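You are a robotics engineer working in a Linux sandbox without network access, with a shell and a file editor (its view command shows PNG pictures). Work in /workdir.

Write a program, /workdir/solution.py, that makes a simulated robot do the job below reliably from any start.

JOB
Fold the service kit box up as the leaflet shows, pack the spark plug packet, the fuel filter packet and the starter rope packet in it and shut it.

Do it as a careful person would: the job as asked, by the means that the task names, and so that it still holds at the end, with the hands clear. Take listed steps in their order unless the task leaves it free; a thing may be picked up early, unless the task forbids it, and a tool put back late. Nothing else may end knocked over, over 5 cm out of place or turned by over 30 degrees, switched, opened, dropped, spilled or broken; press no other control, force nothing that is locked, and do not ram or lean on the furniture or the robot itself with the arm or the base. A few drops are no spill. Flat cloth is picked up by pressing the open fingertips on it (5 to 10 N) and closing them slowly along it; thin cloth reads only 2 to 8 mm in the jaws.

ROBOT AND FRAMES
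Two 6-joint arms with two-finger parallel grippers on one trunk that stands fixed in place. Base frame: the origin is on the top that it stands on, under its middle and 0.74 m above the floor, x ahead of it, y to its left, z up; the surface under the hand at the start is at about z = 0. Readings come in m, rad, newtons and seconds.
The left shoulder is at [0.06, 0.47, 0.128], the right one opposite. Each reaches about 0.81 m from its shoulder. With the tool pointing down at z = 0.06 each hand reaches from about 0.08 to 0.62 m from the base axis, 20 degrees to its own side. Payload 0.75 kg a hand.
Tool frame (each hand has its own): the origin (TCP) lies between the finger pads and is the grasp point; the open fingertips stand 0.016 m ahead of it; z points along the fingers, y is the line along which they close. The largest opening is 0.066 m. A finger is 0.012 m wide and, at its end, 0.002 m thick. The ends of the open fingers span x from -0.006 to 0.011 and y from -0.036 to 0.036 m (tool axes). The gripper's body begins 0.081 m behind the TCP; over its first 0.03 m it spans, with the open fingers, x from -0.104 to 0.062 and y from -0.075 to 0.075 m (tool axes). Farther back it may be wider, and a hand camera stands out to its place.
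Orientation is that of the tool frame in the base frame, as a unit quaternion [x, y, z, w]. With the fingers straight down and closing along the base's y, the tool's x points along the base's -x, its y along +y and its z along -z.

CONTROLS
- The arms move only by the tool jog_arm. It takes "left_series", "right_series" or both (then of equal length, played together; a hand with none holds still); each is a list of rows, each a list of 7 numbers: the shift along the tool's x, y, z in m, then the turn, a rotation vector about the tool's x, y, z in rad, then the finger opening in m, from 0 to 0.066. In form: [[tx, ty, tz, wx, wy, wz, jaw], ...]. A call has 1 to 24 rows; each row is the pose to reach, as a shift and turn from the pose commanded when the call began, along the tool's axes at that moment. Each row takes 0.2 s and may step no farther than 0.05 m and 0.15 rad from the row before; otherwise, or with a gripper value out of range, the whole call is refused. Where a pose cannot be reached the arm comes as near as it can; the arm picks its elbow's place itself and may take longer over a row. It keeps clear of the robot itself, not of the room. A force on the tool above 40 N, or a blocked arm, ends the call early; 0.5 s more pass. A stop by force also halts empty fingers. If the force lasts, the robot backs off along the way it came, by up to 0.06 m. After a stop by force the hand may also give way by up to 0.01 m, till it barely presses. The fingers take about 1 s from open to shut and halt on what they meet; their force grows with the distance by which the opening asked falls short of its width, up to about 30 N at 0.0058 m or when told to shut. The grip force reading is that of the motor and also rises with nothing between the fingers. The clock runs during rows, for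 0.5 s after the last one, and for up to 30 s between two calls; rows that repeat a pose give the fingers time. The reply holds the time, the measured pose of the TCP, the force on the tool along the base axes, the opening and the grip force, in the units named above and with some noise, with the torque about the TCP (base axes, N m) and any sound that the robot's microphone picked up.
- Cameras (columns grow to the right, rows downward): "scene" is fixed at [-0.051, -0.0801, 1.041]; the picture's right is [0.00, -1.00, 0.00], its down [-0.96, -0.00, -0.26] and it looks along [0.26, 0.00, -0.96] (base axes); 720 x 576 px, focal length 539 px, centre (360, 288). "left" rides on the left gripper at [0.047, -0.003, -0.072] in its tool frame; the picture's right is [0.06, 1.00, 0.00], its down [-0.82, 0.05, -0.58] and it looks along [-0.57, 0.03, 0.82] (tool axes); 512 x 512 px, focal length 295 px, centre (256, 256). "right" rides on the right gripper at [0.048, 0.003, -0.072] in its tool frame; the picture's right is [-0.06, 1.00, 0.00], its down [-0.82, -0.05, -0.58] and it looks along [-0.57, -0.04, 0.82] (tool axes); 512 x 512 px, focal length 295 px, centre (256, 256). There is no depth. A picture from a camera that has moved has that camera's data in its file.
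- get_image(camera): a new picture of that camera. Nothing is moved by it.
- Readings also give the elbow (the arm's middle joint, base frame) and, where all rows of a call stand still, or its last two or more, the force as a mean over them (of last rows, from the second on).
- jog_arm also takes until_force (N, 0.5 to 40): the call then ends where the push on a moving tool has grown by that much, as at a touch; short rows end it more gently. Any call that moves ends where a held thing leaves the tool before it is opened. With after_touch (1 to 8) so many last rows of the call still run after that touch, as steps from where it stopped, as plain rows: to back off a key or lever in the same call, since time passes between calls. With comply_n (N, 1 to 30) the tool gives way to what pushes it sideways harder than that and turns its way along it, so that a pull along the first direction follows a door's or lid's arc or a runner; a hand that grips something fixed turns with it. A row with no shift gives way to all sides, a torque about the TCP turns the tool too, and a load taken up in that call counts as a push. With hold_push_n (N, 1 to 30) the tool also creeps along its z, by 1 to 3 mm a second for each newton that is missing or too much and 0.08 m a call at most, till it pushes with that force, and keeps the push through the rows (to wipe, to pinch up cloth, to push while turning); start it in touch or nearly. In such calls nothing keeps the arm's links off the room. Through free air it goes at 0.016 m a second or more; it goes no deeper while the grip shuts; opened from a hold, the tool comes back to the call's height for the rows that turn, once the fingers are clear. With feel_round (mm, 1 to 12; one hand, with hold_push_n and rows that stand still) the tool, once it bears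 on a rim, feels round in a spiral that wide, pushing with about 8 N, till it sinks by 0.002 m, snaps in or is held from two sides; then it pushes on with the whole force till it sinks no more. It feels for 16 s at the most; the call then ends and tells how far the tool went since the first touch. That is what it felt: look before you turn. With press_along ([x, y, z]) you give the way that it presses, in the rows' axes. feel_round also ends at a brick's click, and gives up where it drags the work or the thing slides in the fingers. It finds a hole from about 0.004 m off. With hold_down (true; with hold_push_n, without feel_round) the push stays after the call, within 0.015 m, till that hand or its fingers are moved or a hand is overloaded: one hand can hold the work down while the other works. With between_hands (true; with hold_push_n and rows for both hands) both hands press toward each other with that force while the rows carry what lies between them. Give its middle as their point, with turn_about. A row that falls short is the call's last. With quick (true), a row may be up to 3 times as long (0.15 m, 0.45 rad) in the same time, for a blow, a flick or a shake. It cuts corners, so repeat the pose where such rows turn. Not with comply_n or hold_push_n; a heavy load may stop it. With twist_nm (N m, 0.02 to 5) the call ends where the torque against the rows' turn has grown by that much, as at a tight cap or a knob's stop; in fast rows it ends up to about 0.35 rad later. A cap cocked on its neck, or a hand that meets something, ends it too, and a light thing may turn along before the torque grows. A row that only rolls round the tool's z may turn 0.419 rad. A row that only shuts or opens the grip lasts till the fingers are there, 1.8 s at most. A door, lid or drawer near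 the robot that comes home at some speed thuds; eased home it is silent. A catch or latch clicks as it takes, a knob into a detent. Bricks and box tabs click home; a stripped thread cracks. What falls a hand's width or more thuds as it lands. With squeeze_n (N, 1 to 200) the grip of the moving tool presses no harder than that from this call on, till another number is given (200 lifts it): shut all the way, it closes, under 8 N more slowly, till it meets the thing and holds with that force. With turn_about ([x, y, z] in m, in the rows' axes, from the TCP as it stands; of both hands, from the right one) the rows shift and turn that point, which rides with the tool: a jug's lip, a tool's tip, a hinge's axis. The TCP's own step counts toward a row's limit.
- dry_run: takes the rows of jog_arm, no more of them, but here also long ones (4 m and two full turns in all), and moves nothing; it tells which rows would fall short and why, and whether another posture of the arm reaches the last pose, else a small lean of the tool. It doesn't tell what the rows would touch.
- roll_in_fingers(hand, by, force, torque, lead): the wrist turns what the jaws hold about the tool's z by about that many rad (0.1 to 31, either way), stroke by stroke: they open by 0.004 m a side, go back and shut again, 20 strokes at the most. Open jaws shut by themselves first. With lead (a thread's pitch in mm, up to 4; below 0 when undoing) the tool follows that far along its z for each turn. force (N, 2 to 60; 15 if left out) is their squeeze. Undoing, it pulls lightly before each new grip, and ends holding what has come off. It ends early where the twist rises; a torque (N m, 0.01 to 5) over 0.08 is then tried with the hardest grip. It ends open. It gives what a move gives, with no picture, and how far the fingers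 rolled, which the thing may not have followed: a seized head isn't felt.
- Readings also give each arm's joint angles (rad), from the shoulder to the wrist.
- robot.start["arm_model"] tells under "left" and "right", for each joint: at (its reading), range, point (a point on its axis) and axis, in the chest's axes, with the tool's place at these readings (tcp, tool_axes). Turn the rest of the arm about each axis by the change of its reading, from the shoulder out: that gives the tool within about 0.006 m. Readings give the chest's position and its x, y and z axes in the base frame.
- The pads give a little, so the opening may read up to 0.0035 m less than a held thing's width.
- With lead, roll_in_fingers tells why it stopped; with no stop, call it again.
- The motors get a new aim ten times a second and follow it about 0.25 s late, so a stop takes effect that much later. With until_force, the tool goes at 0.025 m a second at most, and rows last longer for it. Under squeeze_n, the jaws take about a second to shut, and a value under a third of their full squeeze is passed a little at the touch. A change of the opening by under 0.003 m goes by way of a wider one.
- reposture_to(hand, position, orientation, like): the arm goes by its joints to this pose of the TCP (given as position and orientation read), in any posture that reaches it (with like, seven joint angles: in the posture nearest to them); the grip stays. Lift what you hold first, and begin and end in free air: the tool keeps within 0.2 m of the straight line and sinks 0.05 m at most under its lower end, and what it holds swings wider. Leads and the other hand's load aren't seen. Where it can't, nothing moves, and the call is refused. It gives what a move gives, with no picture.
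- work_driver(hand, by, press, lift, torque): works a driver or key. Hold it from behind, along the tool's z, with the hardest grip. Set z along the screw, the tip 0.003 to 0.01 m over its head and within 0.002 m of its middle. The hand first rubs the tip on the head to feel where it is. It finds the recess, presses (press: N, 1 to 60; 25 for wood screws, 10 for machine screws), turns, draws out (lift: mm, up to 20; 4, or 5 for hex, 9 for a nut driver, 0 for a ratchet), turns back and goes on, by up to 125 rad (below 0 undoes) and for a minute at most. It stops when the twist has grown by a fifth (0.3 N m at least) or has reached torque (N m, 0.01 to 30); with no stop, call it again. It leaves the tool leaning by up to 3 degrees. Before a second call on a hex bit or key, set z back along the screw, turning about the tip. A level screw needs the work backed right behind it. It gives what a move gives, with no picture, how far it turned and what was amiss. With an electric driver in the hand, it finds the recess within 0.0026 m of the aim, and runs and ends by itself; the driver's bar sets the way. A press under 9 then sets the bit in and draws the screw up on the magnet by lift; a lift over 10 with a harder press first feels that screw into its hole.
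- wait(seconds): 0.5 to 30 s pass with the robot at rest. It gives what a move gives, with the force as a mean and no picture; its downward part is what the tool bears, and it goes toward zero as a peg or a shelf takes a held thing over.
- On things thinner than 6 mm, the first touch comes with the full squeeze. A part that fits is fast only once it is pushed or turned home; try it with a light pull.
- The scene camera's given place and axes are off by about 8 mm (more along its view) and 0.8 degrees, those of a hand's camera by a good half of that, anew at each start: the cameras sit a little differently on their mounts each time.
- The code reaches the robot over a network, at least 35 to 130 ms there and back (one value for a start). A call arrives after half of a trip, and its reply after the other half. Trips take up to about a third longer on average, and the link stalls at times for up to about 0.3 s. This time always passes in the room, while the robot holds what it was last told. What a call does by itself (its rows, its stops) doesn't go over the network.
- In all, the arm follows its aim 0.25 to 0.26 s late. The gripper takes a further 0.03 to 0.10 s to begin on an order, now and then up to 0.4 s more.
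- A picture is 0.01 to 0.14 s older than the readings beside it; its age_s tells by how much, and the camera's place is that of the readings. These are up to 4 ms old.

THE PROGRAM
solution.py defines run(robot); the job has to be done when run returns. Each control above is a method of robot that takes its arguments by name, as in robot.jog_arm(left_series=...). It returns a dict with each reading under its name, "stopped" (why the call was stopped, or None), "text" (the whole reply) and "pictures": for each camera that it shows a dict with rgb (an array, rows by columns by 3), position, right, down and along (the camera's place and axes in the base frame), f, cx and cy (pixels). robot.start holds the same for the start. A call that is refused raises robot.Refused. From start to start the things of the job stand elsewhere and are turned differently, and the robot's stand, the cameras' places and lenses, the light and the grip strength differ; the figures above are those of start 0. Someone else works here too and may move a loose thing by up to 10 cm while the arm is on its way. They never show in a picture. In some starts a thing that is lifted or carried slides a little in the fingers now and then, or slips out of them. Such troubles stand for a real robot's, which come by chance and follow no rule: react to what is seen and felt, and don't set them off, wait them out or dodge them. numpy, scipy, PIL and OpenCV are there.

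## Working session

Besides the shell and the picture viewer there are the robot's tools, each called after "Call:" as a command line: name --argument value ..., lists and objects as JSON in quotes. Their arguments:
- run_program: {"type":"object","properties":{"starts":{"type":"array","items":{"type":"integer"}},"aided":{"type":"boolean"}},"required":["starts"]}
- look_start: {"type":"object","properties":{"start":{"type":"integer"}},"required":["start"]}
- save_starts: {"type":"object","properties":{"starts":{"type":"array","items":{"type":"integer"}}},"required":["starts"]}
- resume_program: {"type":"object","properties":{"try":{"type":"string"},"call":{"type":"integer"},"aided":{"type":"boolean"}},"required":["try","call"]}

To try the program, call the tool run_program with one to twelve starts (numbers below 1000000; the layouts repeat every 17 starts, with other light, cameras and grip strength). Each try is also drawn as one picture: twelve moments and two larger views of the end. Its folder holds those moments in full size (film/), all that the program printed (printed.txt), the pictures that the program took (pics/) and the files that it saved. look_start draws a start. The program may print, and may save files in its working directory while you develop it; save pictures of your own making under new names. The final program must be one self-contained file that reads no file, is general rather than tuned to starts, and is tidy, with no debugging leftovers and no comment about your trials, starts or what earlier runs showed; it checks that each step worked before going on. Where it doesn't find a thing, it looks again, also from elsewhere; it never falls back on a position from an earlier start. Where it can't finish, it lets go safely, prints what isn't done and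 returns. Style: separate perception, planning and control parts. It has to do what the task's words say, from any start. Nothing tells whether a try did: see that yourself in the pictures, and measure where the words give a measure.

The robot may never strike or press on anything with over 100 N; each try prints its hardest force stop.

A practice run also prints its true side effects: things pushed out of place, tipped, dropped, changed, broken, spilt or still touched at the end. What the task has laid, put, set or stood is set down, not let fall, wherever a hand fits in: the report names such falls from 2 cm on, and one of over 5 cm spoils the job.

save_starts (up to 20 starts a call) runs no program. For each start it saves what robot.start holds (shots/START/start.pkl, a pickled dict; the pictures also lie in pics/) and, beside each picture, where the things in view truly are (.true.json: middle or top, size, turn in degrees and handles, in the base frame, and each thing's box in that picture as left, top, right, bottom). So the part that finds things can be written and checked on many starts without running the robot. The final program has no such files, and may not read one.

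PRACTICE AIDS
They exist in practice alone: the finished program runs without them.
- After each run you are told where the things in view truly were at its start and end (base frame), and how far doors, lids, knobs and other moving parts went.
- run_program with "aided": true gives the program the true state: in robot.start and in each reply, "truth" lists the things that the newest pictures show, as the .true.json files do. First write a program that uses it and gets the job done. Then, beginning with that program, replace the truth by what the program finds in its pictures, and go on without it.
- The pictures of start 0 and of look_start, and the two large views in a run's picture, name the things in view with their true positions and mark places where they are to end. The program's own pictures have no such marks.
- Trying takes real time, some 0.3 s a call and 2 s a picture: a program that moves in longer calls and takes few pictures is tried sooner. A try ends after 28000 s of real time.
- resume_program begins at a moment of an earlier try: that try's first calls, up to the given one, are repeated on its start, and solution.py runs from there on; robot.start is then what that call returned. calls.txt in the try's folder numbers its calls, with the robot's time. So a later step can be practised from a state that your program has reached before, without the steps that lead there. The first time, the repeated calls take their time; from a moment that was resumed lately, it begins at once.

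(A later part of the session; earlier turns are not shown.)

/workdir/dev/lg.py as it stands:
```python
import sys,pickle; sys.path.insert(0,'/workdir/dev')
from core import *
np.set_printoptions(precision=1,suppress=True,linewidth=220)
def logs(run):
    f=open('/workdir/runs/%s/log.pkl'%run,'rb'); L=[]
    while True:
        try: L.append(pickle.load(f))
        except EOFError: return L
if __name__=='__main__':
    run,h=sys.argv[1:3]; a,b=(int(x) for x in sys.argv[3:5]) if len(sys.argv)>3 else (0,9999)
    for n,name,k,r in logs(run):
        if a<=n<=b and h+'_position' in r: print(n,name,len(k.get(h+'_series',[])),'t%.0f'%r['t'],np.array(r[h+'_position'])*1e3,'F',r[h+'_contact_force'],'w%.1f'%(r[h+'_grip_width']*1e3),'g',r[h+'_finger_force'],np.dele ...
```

```bash
cd /workdir; cat dev/an.py; python3 dev/an.py 081_start0 578 590 | cut -c1-220; echo; python3 dev/an.py 081_start14 492 503 | cut -c1-220; diff <(sed -n '/^def shut_stroke/,/^def press_stroke/p' src_077/30_strokes.py) <(sed -n '/^def shut_stroke/,/^def press_stroke/p' src/30_strokes.py)
```

```text
# an.py run a b [hands]: fingertips and forces in the box frame, with the true folds
from lg import *
import glob
np.set_printoptions(precision=0,suppress=True,linewidth=250)
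SHORT=lambda k:''.join(w[0] for w in k.split()).upper() if ' ' in k else k
nm=lambda t:t['name'].replace('service kit box ','').replace('lid wing','wing').replace('lid flap','flap')
def est(run,n):
    ws=sorted(glob.glob('/workdir/runs/%s/w*.pkl'%run)); ws=[w for w in ws if int(w[-7:-4])<=n] or ws[:1]
    E=Estimator(); E.__dict__.update(pickle.load(open(ws[-1],'rb'))['E']); return E
def report(run,a,b,hands=None):
    last={}; prev={}
    for n,name,k,r in logs(run):
        T={nm(t):t for t in r.get('truth') or []}; ch=[]
        for key,t in T.items():
            if 'now' in t and abs(t['now']-last.get(key,0))>1.5: ch.append('%s%.0f'%(SHORT(key),t['now'])); last[key]=t['now']
        if 'service kit box' in T: box=T['service kit box']
        if not(a<=n<=b) or 'left_position' not in r: continue
        E=est(run,n); C=E.carton; out=[]
        for h in HANDS:
            if (hands and h[0] not in hands) or (not hands and h+'_series' not in k): continue
            P=pose(r[h+'_position'],Rotation.from_quat(r[h+'_orientation']).as_matrix()); q=np.delete(r[h+'_joint angles'],2)
            L=inverse(C)@E.corrected(h,q,P); w=r[h+'_grip_width']
            tips=[transform(L,fingertip(s,w))*1e3 for s in ((1,-1) if w>.004 else (0,))]
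            out.append('%s%d %s F%s'%(h[0],len(k.get(h+'_series',[])),''.join(map(str,tips)),-C[:3,:3].T@r[h+'_contact_force']))
        mv=(inverse(C)@table_pose(*box['centre'][:2],box['yaw']*DEG)); mv=table_place(mv)*[1e3,1e3,1/DEG]
        print(n,' | '.join(out),'box%s'%mv,('tilt%d'%box['tilt'])*(box['tilt']>1),' '.join(ch),(r['stopped'] or '')[8:40],r.get('heard') or '')
if __name__=='__main__': report(sys.argv[1],int(sys.argv[2]),int(sys.argv[3]),*sys.argv[4:])
578 l17 [122. 346. 191.][ 88. 290. 192.] F[-8.  6. -4.] box[-2. -3. -0.]    
579 r21 [-98. -61.  77.][-68. -60. 110.] F[ 9.  9. -2.] box[-2. -3. -0.]    
581 r4 [-86. -56.  66.] F[-1. -2. -5.] box[-2. -0. -0.]    
582 r5 [-85. -59.  52.] F[  2.   3. -11.] box[-2. -0. -0.]    
583 r3 [-85. -59.  52.] F[ -6.  -6. -21.] box[-2. -0. -0.]    
584 l6 [ 26. 238. 138.][ 33. 176. 159.] F[-1. -2. -6.] box[-2. -0. -0.]    
586 l9 [  2. 206.  57.][  9. 144.  78.] F[-3. -1. -7.] box[-2. -1. -0.]    
587 l24 [  2.  42. 127.][  9. -20. 148.] F[  4. -13.   2.] | r24 [-85. -59.  52.] F[ -9.  -7. -22.] box[-1. -1. -1.]  lid12 BW90  
588 l8 [  3.  13. 118.][  9. -49. 139.] F[-3.  8. -9.] | r8 [-84. -59.  52.] F[-2. -2. -0.] box[ -1. -13.  -2.]  flap45 lid27 LBE109 in row 8 (left hand): the force  
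589 l1 [  3.  14. 120.][  9. -48. 140.] F[  2. -10.   3.] box[ -1. -15.  -2.]  flap48 LBE98  
590 l4 [ 13.  25. 156.][ 19. -37. 177.] F[ 0. -1.  8.] box[ -8. -86.  -9.]  LBE89 lid13 BW63  

492 l20 [290. 333. 190.][247. 282. 191.] F[-7.  7. -4.] box[-0. -5.  0.]    
493 r22 [-100.  -59.   74.][-69. -59. 108.] F[ 8.  7. -2.] box[-0. -5.  0.]    
495 r4 [-86. -54.  65.] F[-1. -3. -5.] box[-0. -4. -0.]    
496 r5 [-84. -58.  51.] F[ -1.  -2. -10.] box[-0. -4. -0.]    
497 r3 [-84. -58.  51.] F[ -7.  -6. -23.] box[-0. -4. -0.]    
498 l16 [ 26. 236. 141.][ 33. 174. 163.] F[ 2.  9. -4.] box[-0. -4. -0.]    
500 l10 [ -2. 206.  60.][  5. 144.  80.] F[-1.  0. -7.] box[-1. -3. -0.]    
501 l24 [  1.  43. 127.][  8. -19. 149.] F[ -1. -13.   2.] | r24 [-85. -59.  51.] F[ -8.  -0. -22.] box[-0. -5. -1.]  lid11 FW90 LBE90 BW90  
502 l8 [  2.  14. 117.][  8. -48. 138.] F[ 0. -0. -8.] | r8 [-86. -58.  51.] F[ 2.  3. -1.] box[  0. -11.  -3.]  flap43 lid29 LBE112 in row 8 (left hand): the force  
503 l1 [  1.  14. 118.][  8. -48. 139.] F[-1. -8.  1.] box[ -0. -13.  -3.]  flap46 LBE105  
3c3,4
<     ridge, rest = np.array([x, FLAP_HINGE, -0.002]), angles["flap"] / DEG
---
>     # The outer fingertip keeps its place on the lid, that far back from the ridge: it would drag the carton rather than slide.
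>     ridge, back, rest = np.array([x, FLAP_HINGE, -0.002]), 0.034, angles["flap"] / DEG
11,12c12,13
<         point, crease = behind(angles, folds, "lid", ridge, 0.026, lean), "back wall" if wall < 90 else "lid"
<         return waypoint(point + away * EY, lean, JAW_OPEN, 0.6 * folding_force({**angles, **folds, crease: angles[crease]}, {crease: folds[crease]}, point))
---
>         point, crease = behind(angles, folds, "lid", ridge, back, lean), "back wall" if wall < 90 else "lid"
>         return waypoint(point + away * EY, lean, JAW_OPEN, 0.6 * folding_force({**angles, **folds}, crease, angles[crease], point))
14,15c15,16
<     def straddling(wall, lid, flap, back, down, push=0.0, slack=0.0):
<         """One fingertip on the lid, back mm from the ridge, and one on the flap, down mm from it."""
---
>     def straddling(wall, lid, flap, down, slack=0.0):
>         """One fingertip on the lid, and one on the flap, down mm from the ridge."""
17c18
<         outer = transform(panel_pose(shape, "lid"), ridge - back / 1000 * EY)
---
>         outer = transform(panel_pose(shape, "lid"), ridge - back * EY)
19,20c20
<         force = 0.6 * folding_force({**shape, "lid": 0.0}, {"lid": lid * DEG}, outer) + push * EY
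<         span = inner - outer
---
>         span, force = inner - outer, 0.6 * folding_force(shape, "lid", 0.0, outer) + 0.3 * (90 - wall) * EY
26c26
<     return {"hover": [Waypoint(withdrawn(near.pose, 0.085), JAW_OPEN)],
---
>     return {"hover": [Waypoint(withdrawn(near.pose, 0.09), JAW_OPEN)],
29,31c29,31
<             "tuck": ([straddling(90 - 6 * t, 50 + 12 * t, rest + t * (106 - rest), 26 + 12 * t, 26 + 5 * t, 4 * t) for t in np.linspace(0, 1, 5)]
<                      + [straddling(84, 70, 107, 38, 30, 4), straddling(84, 76, 106, 38, 28, 4), straddling(85, 79, 102, 38, 21, 3)]),
<             "home": [straddling(86, 82, 98, 38, 15, 2), straddling(87, 85, 90, 36, 7, 0, 0.008), down._replace(force=-4 * EZ)],
---
>             "tuck": ([straddling(90 - 4 * t, 50 + 10 * t, rest + t * (107 - rest), 29, -0.001 * t) for t in np.linspace(0, 1, 5)]
>                      + [straddling(86, 68, 107, 29, -0.001), straddling(86, 74, 105, 27, -0.001), straddling(86.5, 78, 101, 21)]),
>             "home": [straddling(87, 81, 97, 15), straddling(88, 84, 90, 7, 0.008), down._replace(force=-4 * EZ)],
35,230c35
< def pointing_down(bearing, lean, quarter_turns):
<     return rotation(bearing * DEG * EZ) @ rotation((180 + lean) * DEG * EY) @ rotation(quarter_turns * np.pi / 2 * EZ)
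< 
< 
< def flat_holds(xs, ys):
<     """Ways to press the fingertips on level card, at a grid of points given in mm."""
<     holds = []
<     for lean, spacing in ((0, 360), (22, 45), (38, 30), (52, 30)):
<         for bearing, roll in itertools.product(range(0, 360, spacing), range(4)):
<             axes = pointing_down(bearing, lean, roll)
<             corner = TIP - np.sign(axes[2].round(2)) * [0.005, 0.002, 0]
<             holds += [Hold(tool_at([x / 1000, y / 1000, CARD], axes, corner), lean / 400, 0.004) for x in xs for y in ys]
<     return holds
< 
< 
< def wall_holds():
<     """Ways to press the fingertips on an end of the front wall, with their edge level across its top."""
<     holds = []
<     for s, turn, lean, roll in itertools.product((-1, 1), (-20, 0, 20, 38), (35, 48, 60), (1, -1)):
<         inward = rotation(-s * turn * DEG * EZ) @ (-s * EX)
<         point = np.array([s * 0.086, -0.0575, RIM]) + 0.002 * rotation(np.cross(inward, EZ) * lean * DEG) @ inward
<         holds.append(Hold(tool_at(point, leaning(inward, lean * DEG, roll, 0)), lean / 600 + abs(turn) / 300, 0.004))
<     return holds
< 
< 
< def _flap_site(name):
<     """Hinge point, length, places along the edge to work at, and hold points for a panel that starts on the table."""
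<     if name == "inner wall":
<         return np.array([0, -0.112, 0]), 0.0488, (0, -0.022, 0.022), flat_holds((-45, 0, 45), (-10, 25))
<     hinge, s = PANELS[name].hinge, PANELS[name].outward[0]
<     if name.endswith("wing"):
<         return hinge + 0.015 * EY, 0.0395, (0,), flat_holds((0, -35 * s, -65 * s), (140, 190))
<     return hinge, 0.0474, (0, -0.03, 0.03), flat_holds((-10 * s, -45 * s), (-35, 0, 35))
< 
< 
< def lift_step(angles, name):
<     hinge, length, places, holds = _flap_site(name)
<     end = (29 if name == "inner wall" else 40) * DEG       # bent farther now, the inner wall's upper crease would later take all of the roll
<     folds = front_angles(0, end / DEG) if name == "inner wall" else {name: end}
<     strokes = [Stroke(lift_stroke(name, hinge + along * HINGE_AXES[name], length, end, lean * DEG, roll), abs(along) + (lean - 5) / 100)
<                for along in places for roll in (1, -1) for lean in (5,)]
<     return Step("lift", name, strokes, holds, [angles, {**angles, **folds}, at_rest(angles, folds)], family(name) | set(folds))
< 
< 
< def fold_step(angles, name):
<     (hinge, length, places, holds), out = _flap_site(name), PANELS[name].outward
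<     if name == "inner wall":
<         wall, rolled = angles["front wall"] / DEG, (angles["wall top"] + angles["inner wall"]) / DEG
<         schedule = [front_angles(max(wall, a), max(rolled, b)) for a, b in
<                     [(0, 0)] + [(a, 22) for a in range(10, 91, 10)] + [(91, b) for b in (36, 50, 64, 78, 92, 102)]]
<     else:
<         first, *others = (146, 132, 146, 156, 134, 150, 158, 164) if name.endswith("side") else (170,)
<         schedule = [{name: a} for a in np.r_[np.linspace(angles[name], first * DEG, 13), np.array(others) * DEG]]
<     edge = hinge * [1, 1, 0] + length * out
<     strokes = [Stroke(fold_stroke(angles, name, edge + along * HINGE_AXES[name], schedule, lean * DEG, roll, tilt * DEG),
<                       cost + abs(along) + (lean - 32) / 200)
<                for along in places for lean in (32, 45) for roll in (1, -1) for tilt, cost in TILTS[:3]]
<     shapes = [{**angles, **folds} for folds in schedule[::3]] + [at_rest(angles, schedule[-1])]
<     if name.endswith("side"):      # the floor sets the ears back
<         shapes[-1].update({ear: -35 * DEG for ear in family(name) - {name}})
<     return Step("fold", name, strokes, holds, shapes, family(name) | set(schedule[0]))
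< 
< 
< def ear_step(angles, name):
<     s, side = PANELS[PANELS[name].parent].outward[0], PANELS[name].parent
<     holds = flat_holds((-10 * s, -45 * s), (-30, 0, 30)) + flat_holds((-50, 0, 50), [88, 140, 190] + [-135, -88] * int(angles["front wall"] < 3 * DEG))
<     strokes = [Stroke(ear_stroke(angles, name, roll, tilt * DEG), cost) for roll in (1, -1) for tilt, cost in TILTS]
<     shapes = [{**angles, name: a} for a in np.r_[np.linspace(angles[name], 165 * DEG, 6), 84 * DEG]]
<     return Step("pinch", name, strokes, holds, shapes, {name, side})
< 
< 
< def raise_step(angles, name):
<     end = 86 * DEG
<     strokes = [Stroke(raise_stroke(angles, side + " wing", end, slant * DEG, roll), (43 - slant) / 300)
<                for side in SIDES for slant in (43, 15, -10) for roll in (1, -1)]
<     shapes = [{**angles, name: a} for a in np.r_[np.linspace(angles[name], end, 6), rest_after(end)]]
<     return Step("pinch", name, strokes, flat_holds((-40, -15, 15, 40), (0, 15, 30)), shapes, family(name))
< 
< 
< def flap_step(angles, name):
<     strokes = [Stroke(flap_stroke(angles, x, lead * DEG, roll, tilt * DEG), cost + abs(x) + lead / 200)
<                for x in (0, -0.025, 0.025) for lead in (0, 15, 28) for roll in (1, -1) for tilt, cost in TILTS]
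<     shapes = [{**angles, name: a} for a in np.r_[np.linspace(angles[name], 102 * DEG, 6), rest_after(102 * DEG)]]
<     return Step("pinch", name, strokes, [], shapes, {name})
< 
< 
< def roll_step(angles, name):
<     strokes = [Stroke(roll_stroke(angles, x, roll, tilt * DEG), cost + abs(x))
<                for x in (0, -0.015, 0.015) for roll in (1, -1) for tilt, cost in TILTS]
<     shapes = [angles] + [{**angles, **front_angles(wall, rolled)} for wall, rolled in ((66, 72), (88, 92), (88, 140), (90, 180))]
<     shapes.append({**angles, **front_angles(90, 180), **{part: 88 * DEG for part in PANELS if part.endswith(("side", "front ear"))}})
<     return Step("roll", name, strokes, flat_holds((-50, -20, 20, 50), (10, 25)), shapes,
<                 set(FRONT) | {"left front ear", "right front ear"})
< 
< 
< def latch_step(angles, name):
<     strokes = [Stroke(latch_stroke(x, roll, tilt * DEG), cost + abs(x)) for x in (0, -0.04, 0.04) for roll in (1, -1) for tilt, cost in TILTS]
<     return Step("latch", name, strokes, flat_holds((-50, -20, 20, 50), (10, 25, 140)), [angles, {**angles, **front_angles(90, 180)}],
<                 set(FRONT) | {"left front ear", "right front ear"})
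< 
< 
< def shut_step(angles, name):
<     strokes = [Stroke(shut_stroke(angles, x, roll, tilt * DEG), cost + abs(x))
<                for x in (0, -0.025, 0.025) for roll in (1, -1) for tilt, cost in TILTS]
<     shapes = [angles, {**angles, "back wall": angles["back wall"] / 2 + 45 * DEG}]
<     shapes += [{**angles, "back wall": 90 * DEG, "lid": max(a * DEG, angles["lid"])} for a in (0, 22, 45, 90)]
<     shapes[-1:-1] = [{**shapes[-1], "lid": 62 * DEG}]
<     shapes[-1]["flap"] = 88 * DEG
<     return Step("shut", name, strokes, wall_holds(), shapes, family("back wall"))
< 
< 
< Handle = namedtuple("Handle", "hover grip pinch cost")
< 
< 
< def handles(angles):
<     """Ways to slide the carton: both fingertips pressed on a small flat panel, or a pinch on a side wall."""
<     found, lid_flat = [], angles["back wall"] + angles["lid"] < 3 * DEG
<     for side, s in SIDES.items():
<         spots = [((0.107, -0.087), 0), ((0.107, 0.086), 0)] if abs(angles[side + " side"]) < 3 * DEG else []
<         spots += [((0.122, 0.177), 0.3)] if lid_flat and angles[side + " wing"] < 3 * DEG else []
<         for ((x, y), cost), roll, (tilt, extra) in itertools.product(spots, (1, -1), TILTS):
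<             axes = leaning(EY, 0, roll, tilt * DEG)
<             T = tool_at([s * x, y, CARD + tip_drop(axes)], axes)
<             found.append(Handle(Waypoint(raised(T, 0.04), JAW_OPEN), Waypoint(T, 0.044, -14 * EZ), False, cost + extra))
<         for y, roll, (tilt, extra) in itertools.product((0, -0.025, 0.025) * int(angles[side + " side"] > 55 * DEG), (1, -1), TILTS):
<             wall = panel_pose(angles, side + " side")
<             axes = tool_axes(rotation(EZ * tilt * DEG) @ (-s * EX), roll * EZ)
<             hover, grip = (wall @ tool_at([s * (HALF_WIDTH + height), y, CARD / 2], axes) for height in (0.08, 0.025))
<             found.append(Handle(Waypoint(hover, 0.045), Waypoint(grip, 0.03), True, extra + 4 * abs(y)))
<     return found
< 
< 
< def grasps(size):
<     """Tool poses that take a packet, in its own frame, each with the width between the pads and a cost."""
<     poses, widths, costs = [], [], []
<     for closing, width, extra in ((EY, size[1], 0), (EX, size[0], 0.25))[:1 + (size[0] < 0.058)]:
<         for roll, lean, (skew, cost) in itertools.product((1, -1), (0, 16, -16, 32, -32, 46, -46), ((0, 0), (14, 0.3), (-14, 0.3))):
<             axes = rotation(skew * DEG * EZ) @ leaning(closing, 0, roll, lean * DEG)
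<             poses.append(tool_at([0, 0, 0.004 + tip_drop(axes) - 0.007 * axes[2, 2]], axes, TIP - 0.007 * EZ))
<             widths.append(width)
<             costs.append(extra + cost + abs(lean) / 150)
<     return np.array(poses), np.array(widths), np.array(costs)
< 
< 
< def slots(name):
<     """Poses for a packet in the carton, and their costs: side by side, and clear of the front, where the flap swings in."""
<     best = {"starter rope": -0.006, "fuel filter": 0.048, "spark plug": -0.056}[name]
<     places = np.array([(x, 0.005, yaw) for x in (best, best - 0.006, best + 0.006, -0.056, -0.028, 0, 0.028, 0.056) for yaw in (np.pi / 2, -np.pi / 2)])
<     return pose(CARD * EZ) @ table_pose(*places.T), np.minimum(10 * np.abs(places[:, 0] - best), 0.5)
< 
< 
< def in_carton(packet):
<     """Whether a packet, placed in the carton's frame, lies on the floor and out of the way of the wings and the flap."""
<     x, y, _ = transform(table_pose(*packet.place), cuboid_corners(packet.size)).T
<     return np.abs(x).max() < 0.084 and y.min() > -0.044 and y.max() < 0.058
< 
< 
< def next_moves(angles, tries, latched):
<     """The steps, as maker and panel, of which any may come next; none once the carton is ready to be packed.
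<     tries counts the steps made so far, and latched tells that the front's tabs are home."""
<     degrees = {name: fold_of(angles, name) / DEG for name in PANELS}
<     front_ears, back_ears = ([side + end for side in SIDES] for end in (" front ear", " back ear"))
< 
<     def creasing(names, good, bearable):
<         return [(lift_step if degrees[name] < 5 else fold_step, name) for name in names
<                 if degrees[name] < (good if tries[fold_step, name] < 3 else bearable)]
< 
<     def turning_in(names, good, bearable):
<         return [(ear_step, name) for name in names if degrees[name] < (good if tries[ear_step, name] < 2 + 2 * latched else bearable)]
< 
<     wall, rolled = degrees["front wall"], degrees["inner wall"]
<     if is_rolled(angles):
<         if not latched and tries[latch_step, "inner wall"] < 3:
<             return [(latch_step, "inner wall")]
<         if degrees["back wall"] < 25:
<             return turning_in(back_ears, 83, 77) + creasing([side + " wing" for side in SIDES], 86, 80) or [(raise_step, "back wall")]
<         return [(flap_step, "flap")] * bool(degrees["flap"] < (40 if tries[flap_step, "flap"] < 3 else 30))
<     sides = [side + " side" for side in SIDES if max(degrees[side + " front ear"], degrees[side + " back ear"]) < 40]
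<     return (creasing(sides, 83, 74) or turning_in(front_ears + back_ears, 76 if wall < 20 else 60, 60)
<             or [(lift_step if wall + rolled < 5 else fold_step if min(wall, rolled) < 25 else roll_step, "inner wall")])
< 
< 
< def scans_after(step):
<     """The panels to measure after a step, parents first, each with the range in which its fold may lie."""
<     ranges = {step.panel: (-50 if step.panel.endswith("ear") else -3, 100 if step.panel in ("back wall", "lid") else 115)}
<     if step.panel == "inner wall":
<         ranges = {"front wall": (-3, 97), "wall top": (0, 99), "inner wall": (-3, 125)}
<     if step.panel == "flap":
<         ranges = {"back wall": (15, 55), "lid": (-12, 25), "flap": (-3, 90)}
<     if step.kind == "shut":
<         ranges = {"back wall": (20, 96), "lid": (-3, 100), "flap": (20, 110)}
<     if step.kind == "fold" and step.panel.endswith("side"):
<         ranges.update({ear: (-60, 25) for ear in sorted(family(step.panel) - {step.panel})})
<     return {name: np.array(limits) * DEG for name, limits in ranges.items()}
< 
< 
---
> def press_stroke(x, roll, tilt):
```

```bash
cd /workdir; f(){ python3 dev/an.py $1 $2 $3 | cut -c1-190; echo; }; f 079_start10 566 572; f 079_start2 552 558; f 079_start14 580 587; f 077_start0 546 552;  f 077_start4 666 672; f 081_start16 780 783;  f 081_start16 799 804
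```

```text
566 l24 [-86. -58.  51.] F[ -2.   6. -21.] | r24 [ 25. -22. 157.][ 25.  40. 134.] F[-12.  -8.   3.] box[ 4. -9. -0.]  lid12 LBE90 BW90 RBE90  
567 l8 [-86. -58.  51.] F[ -2.   5. -21.] | r8 [ 25. -68. 129.][ 25.  -6. 106.] F[-9. -7. -1.] box[  6. -10.  -0.]  lid48  
568 l16 [-86. -58.  51.] F[ -2.  -3. -21.] | r16 [ 25. -44.  58.][25. -3. 72.] F[ 9. 11.  0.] box[ 0. -2.  4.]  flap95 lid78 LW89 BW86  
569 l6 [-115.  -58.   79.] F[-1.  0.  7.] box[-1. -2.  5.]  flap93  
570 r6 [ 26. -69.  51.][ 25. -19.  48.] F[12. 10. -0.] box[  0. -11.   3.]  flap86 lid94 BW88  
571 r11 [ 24. -79. 144.][ 24. -14. 140.] F[-0.  0.  9.] box[-0. -8.  3.]    
572 r13 [-33.   5. 158.][ 32.  -3. 158.] F[ 0. -0.  8.] box[-0. -8.  3.]    

552 l24 [-29.  39. 134.][-29. -23. 156.] F[11. -9.  3.] | r24 [ 86. -57.  51.] F[ -1.   1. -23.] box[-5. -2.  1.]  lid12 FW91 BW90  
553 l8 [-27.  -7. 106.][-27. -69. 128.] F[ 9. -9.  1.] | r8 [ 86. -57.  51.] F[ -1.  -0. -23.] box[-5. -3.  2.]  lid48  
554 l16 [-28.  -4.  79.][-28. -44.  63.] F[ 11. -12.  -0.] | r16 [ 85. -57.  51.] F[1. 3. 1.] box[-5.  0. -0.]  flap106 lid73 LW89 BW85 in row 16 (left hand): the held  
555 l1 [-28.  -7.  73.][-27. -45.  59.] F[-12.  17.  -2.] | r1 [ 85. -57.  50.] F[  1.  -1. -17.] box[-4.  1. -0.]  lid77  
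556 r6 [117. -56.  87.] F[3. 2. 7.] box[-3.  7. -1.]  flap93  
557 l6 [-24. -19.  49.][-24. -69.  51.] F[-12.  10.   0.] box[-2. -1.  1.]  flap89 lid92 BW90  
558 l11 [-24. -14. 141.][-22. -80. 144.] F[-1. -2.  8.] box[-2. -1.  1.]  lid94 flap86  

580 l24 [-26.  38. 135.][-26. -24. 158.] F[17. -4.  3.] | r24 [ 84. -58.  51.] F[  4.   6. -26.] box[ 2. -1.  0.]  lid13 RBE90 BW90  
581 l8 [-24.  -7. 107.][-25. -69. 129.] F[-3. -2. -6.] | r8 [ 84. -58.  51.] F[  3.   1. -26.] box[ 2. -4.  1.]  lid48  
582 l16 [-25.  -3.  86.][-25. -45.  68.] F[15. -7.  0.] | r16 [ 84. -57.  51.] F[ 2. -2. -1.] box[ 4.  4. -2.]  flap91 lid71 RW90 in row 16 (left hand): the held  
583 l1 [-23.  -5.  78.][-23. -46.  64.] F[-16.  11.  -3.] | r1 [ 85. -58.  51.] F[  4. -10. -18.] box[ 5.  6. -3.]  flap85 lid75  
584 l2 [-22.   4.  81.][-22. -51.  62.] F[-8.  5.  2.] box[ 5.  6. -3.]  flap78  
585 l4 [-21.  -6. 119.][-20. -60. 100.] F[ 3. -3.  6.] box[ 5.  6. -3.]  flap58 lid58  
586 l5 [-19.  -6. 169.][-18. -61. 149.] F[ 20. -10.   8.] box[ 6.  6. -3.]  RBE88 lid38  
587 r6 [116. -58.  86.] F[ 1.  1. 10.] box[ 6.  6. -3.]    

546 l24 [-86. -57.  50.] F[ -1.   5. -22.] | r24 [ 25. -21. 157.][ 25.  41. 135.] F[-9. -9.  2.] box[ 2. -2. -0.]  lid14 LBE90 BW90  
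547 l8 [-86. -57.  51.] F[ -1.   3. -22.] | r8 [ 25. -66. 130.][ 24.  -4. 108.] F[-9. -8. -0.] box[ 2. -2. -1.]  lid48  
548 l16 [-86. -57.  50.] F[  1.  -1. -22.] | r16 [ 25. -42.  58.][25. -1. 72.] F[ 8. 13. -2.] box[ 2. -2. -1.]  flap113 lid77 LW89 RW89 BW86  
549 l6 [-116.  -57.   80.] F[-1.  2.  8.] box[ 2. -2. -1.]    
550 r6 [ 25. -69.  52.][ 25. -18.  49.] F[ 8.  8. -0.] box[  2. -10.  -2.]  lid92 flap89 BW90  
551 r11 [ 23. -78. 144.][ 23. -13. 139.] F[1. 0. 7.] box[ 2. -9. -2.]  lid93 flap86  
552 r7 [ 25. -46. 150.][ 57.  11. 150.] F[ 7. 10.  0.] box[ 2. -9. -2.]    

666 l24 [-25.  40. 133.][-25. -22. 156.] F[14. -8.  1.] | r24 [ 83. -58.  50.] F[ -1.   1. -22.] box[-4. -0.  1.]  lid14 BW90  
667 l8 [-25.  -5. 106.][-25. -67. 128.] F[12. -9.  1.] | r8 [ 83. -58.  50.] F[ -1.  -3. -23.] box[-4. -0.  1.]  lid49  
668 l16 [-25.  -3.  72.][-25. -45.  57.] F[-13.  15.  -0.] | r16 [ 83. -58.  50.] F[  1.  -2. -22.] box[-4.  0.  1.]  flap107 lid77 RW89 BW85  
669 r6 [113. -58.  80.] F[0. 1. 8.] box[-3.  3. -0.]  flap103  
670 l6 [-25. -21.  46.][-25. -70.  49.] F[-14.  10.  -0.] box[-3. -3. -0.]  flap84 lid96 BW88  
671 l11 [-23. -12. 138.][-22. -78. 142.] F[1. 1. 8.] box[-3.  0. -0.]    
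672 l9 [-30.  13. 157.][ 32. -10. 157.] F[-3.  2.  6.] box[-3.  0. -0.]    

780 l21 [ 87. -58.  51.] F[ -1.   4. -22.] | r21 [-26.  12. 111.][-25. -50. 133.] F[ -4.  -9. -27.] box[-4. -1. -0.]  flap38 lid39 RBE94  
781 l15 [ 87. -58.  51.] F[ -2.  -1. -20.] | r15 [-25.  -1.  93.][-24. -51.  72.] F[ -8.   9. -17.] box[-3. -1. -0.]  flap78 lid62  
782 r3 [-25.   3.  97.][-25. -58.  72.] F[ 2. -2.  5.] box[-3. -1. -0.]  flap50 lid52  
783 r4 [-26.  -8. 127.][-26. -69. 102.] F[ 1. -2.  8.] box[-4. -1. -0.]  lid45 RBE90  

799 l21 [ 84. -56.  51.] F[  5.   8. -22.] | r21 [-26.  -1. 101.][-27. -62. 124.] F[-4. -0. -7.] box[-4.  0.  0.]  lid52 RBE90  
800 l13 [ 84. -56.  51.] F[  2.   4. -22.] | r13 [-26. -10.  78.][-26. -50.  63.] F[-11.   7.  -5.] box[-3.  0. -1.]  flap91 WT92 lid76 RW89 IW87 LW89 BW85  
801 l6 [115. -56.  79.] F[ 8. 10.  6.] box[-4.  1. -1.]  flap93  
802 r5 [-26. -18.  47.][-26. -68.  50.] F[-15.   5.  -1.] box[-3.  0. -1.]  flap85 lid95 BW88  
803 r11 [-25. -11. 139.][-25. -77. 143.] F[ 1. -1.  8.] box[-3.  0. -1.]    
804 r2 [-10.  38. 157.][  0. -28. 157.] F[17. -4.  7.] box[-3.  0. -1.]    
```

```bash
cd /workdir; f(){ python3 dev/an.py $1 $2 $3 | cut -c1-190; echo; }; f 081_start6 709 713; f 081_start9 938 942; f 081_start3 631 634; f 081_start0 733 737; f 081_start14 578 582; cat dev/lg.py | head -20; python3 - <<'EOF'
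import sys; sys.path.insert(0,'/workdir/dev')
from lg import *
for run,ns in (('081_start16',[800]),('081_start6',[710]),('079_start10',[568]),('077_start0',[548])):
  for n,name,k,r in logs(run):
    if n in ns:
        for h in ('left','right'):
            j=[round(x[6]*1e3,1) for x in k[h+'_series']]
            if max(j)>1: print(run,n,j,r[h+'_grip_width'],r[h+'_finger_force'])
EOF
```

```text
709 l20 [ 30. -54. 133.][ 24.   9. 113.] F[-22. -16. -14.] | r20 [-86. -57.  50.] F[ -3.   6. -23.] box[ 1. -1. -0.]  flap49 LBE95 BW91  
710 l13 [ 22. -52.  59.][ 26. -15.  73.] F[10. 14. -0.] | r13 [-86. -57.  50.] F[  0.   2. -21.] box[-0. -1. -0.]  flap95 lid78 LW88 RW89 BW86  
711 r6 [-111.  -55.   74.] F[ 8. -8. -2.] box[ 0.  2. -0.]  flap93 in row 6 (left hand): the held t 
712 r1 [-113.  -58.   82.] F[-7.  7.  6.] box[ 0.  2. -0.]    
713 l5 [ 26. -71.  59.][ 25. -21.  55.] F[6. 4. 2.] box[-0. -2. -1.]  flap89 lid90 RBE89  

938 l21 [ 88. -56.  51.] F[  2.   4. -20.] | r21 [-26.   1. 102.][-26. -61. 125.] F[-9. -8. -1.] box[-0. -2.  1.]  lid52  
939 l15 [ 88. -56.  51.] F[  2.   3. -19.] | r15 [-25. -12.  73.][-25. -49.  58.] F[-9.  6. -2.] box[ 1. -0. -0.]  flap95 lid78 RW94 BW86  
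940 l6 [118. -56.  78.] F[14.  9.  5.] box[-0.  2. -0.]    
941 r5 [-27. -21.  49.][-27. -71.  52.] F[ 7.  1. -0.] box[-1. -4. -0.]  flap86 lid94 BW88  
942 r10 [-26. -14. 141.][-25. -79. 145.] F[-1. -1.  8.] box[-1. -3. -0.]    

631 l21 [ 86. -57.  53.] F[  1.   3. -22.] | r21 [-24.  -2. 101.][-24. -64. 124.] F[ 2. -0. -3.] box[1. 7. 1.]  lid52 BW90 LBE90  
632 l13 [ 86. -57.  53.] F[ -1.   0. -22.] | r13 [-23. -13.  79.][-23. -50.  65.] F[ 4. -0. -0.] box[2. 7. 1.]  flap90 lid76 BW85  
633 r2 [-23.  -6.  82.][-23. -56.  62.] F[-13.   6.   1.] box[2. 7. 1.]    
634 r4 [-23. -18. 113.][-23. -68.  93.] F[ 3. -3.  7.] box[2. 7. 1.]    

733 l21 [ 36. -52. 131.][ 23.  11. 113.] F[-28. -17. -12.] | r21 [-86. -57.  51.] F[  2.   4. -25.] box[-2.  4.  1.]  flap41 lid40 LBE99 RBE99  
734 l13 [ 24. -60.  61.][ 31. -23.  74.] F[-7. -7.  1.] | r13 [-85. -57.  51.] F[ 1. -1. -1.] box[-14.  18.  11.]  flap4 LW88 lid83 RW88 LBE89 RBE89 in row 13 (left hand): the held  
735 l1 [ 24. -58.  61.][ 31. -21.  74.] F[-8.  1.  7.] | r1 [-85. -56.  51.] F[ -2.   6. -18.] box[-14.  19.  12.]    
736 r6 [-114.  -58.   87.] F[-7. 11.  4.] box[-17.  28.  10.]  BW86  
737 l6 [ 26. -72.  62.][ 25. -23.  60.] F[13.  9. -0.] box[-18.  29.   9.]  flap22 lid86 BW90  

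578 l20 [ 85. -56.  51.] F[  2.  12. -22.] | r20 [-22.  11. 114.][-35. -52. 132.] F[ 11. -12. -20.] box[-2. -2. -1.]  flap42 lid39 RBE91 LBE91  
579 l13 [ 86. -56.  52.] F[-1. -1. -2.] | r13 [-27. -19.  77.][-20. -57.  64.] F[ 7. -6.  2.] box[ 15.  17. -13.]  flap9 RW88 lid82 RBE89 LBE89 in row 13 (right hand): the held 
580 l1 [ 86. -56.  51.] F[ -1.  -0. -17.] | r1 [-27. -18.  78.][-20. -56.  65.] F[1. 5. 4.] box[ 16.  18. -13.]  flap11  
581 l7 [116. -58.  84.] F[ 5. 17.  3.] box[ 17.  21. -13.]    
582 r6 [-23. -25.  58.][-26. -75.  60.] F[-14.   7.   2.] box[ 18.  23. -14.]  flap23 lid86  

import sys,pickle; sys.path.insert(0,'/workdir/dev')
from core import *
np.set_printoptions(precision=1,suppress=True,linewidth=220)
def logs(run):
    f=open('/workdir/runs/%s/log.pkl'%run,'rb'); L=[]
    while True:
        try: L.append(pickle.load(f))
        except EOFError: return L
if __name__=='__main__':
    run,h=sys.argv[1:3]; a,b=(int(x) for x in sys.argv[3:5]) if len(sys.argv)>3 else (0,9999)
    for n,name,k,r in logs(run):
        if a<=n<=b and h+'_position' in r: print(n,name,len(k.get(h+'_series',[])),'t%.0f'%r['t'],np.array(r[h+'_position'])*1e3,'F',r[h+'_contact_force'],'w%.1f'%(r[h+'_grip_width']*1e3),'g',r[h+'_finger_force'],np.delete(r[h+'_joint angles'],2).round(2).tolist(),r['stopped'] or '')
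081_start16 800 [59.5, 57.8, 56.1, 53.9, 51.7, 46.5, 40.6, 40.6, 40.6, 40.6, 40.5, 40.3, 39.8] 0.0425 0.3
081_start6 710 [61.2, 56.4, 51.6, 49.1, 46.4, 43.6, 40.6, 40.6, 40.6, 40.6, 40.5, 40.3, 39.8] 0.0404 2.5
079_start10 568 [57.6, 49.2, 49.7, 50.2, 50.2, 50.1, 49.3, 48.6, 47.1, 45.7, 45.4, 45.1, 44.8, 44.5, 44.2, 42.7] 0.0432 1.2
077_start0 548 [57.6, 49.3, 49.8, 50.4, 50.3, 50.2, 49.4, 48.6, 47.2, 45.7, 45.4, 45.1, 44.8, 44.5, 44.2, 42.7] 0.0435 4.7
```

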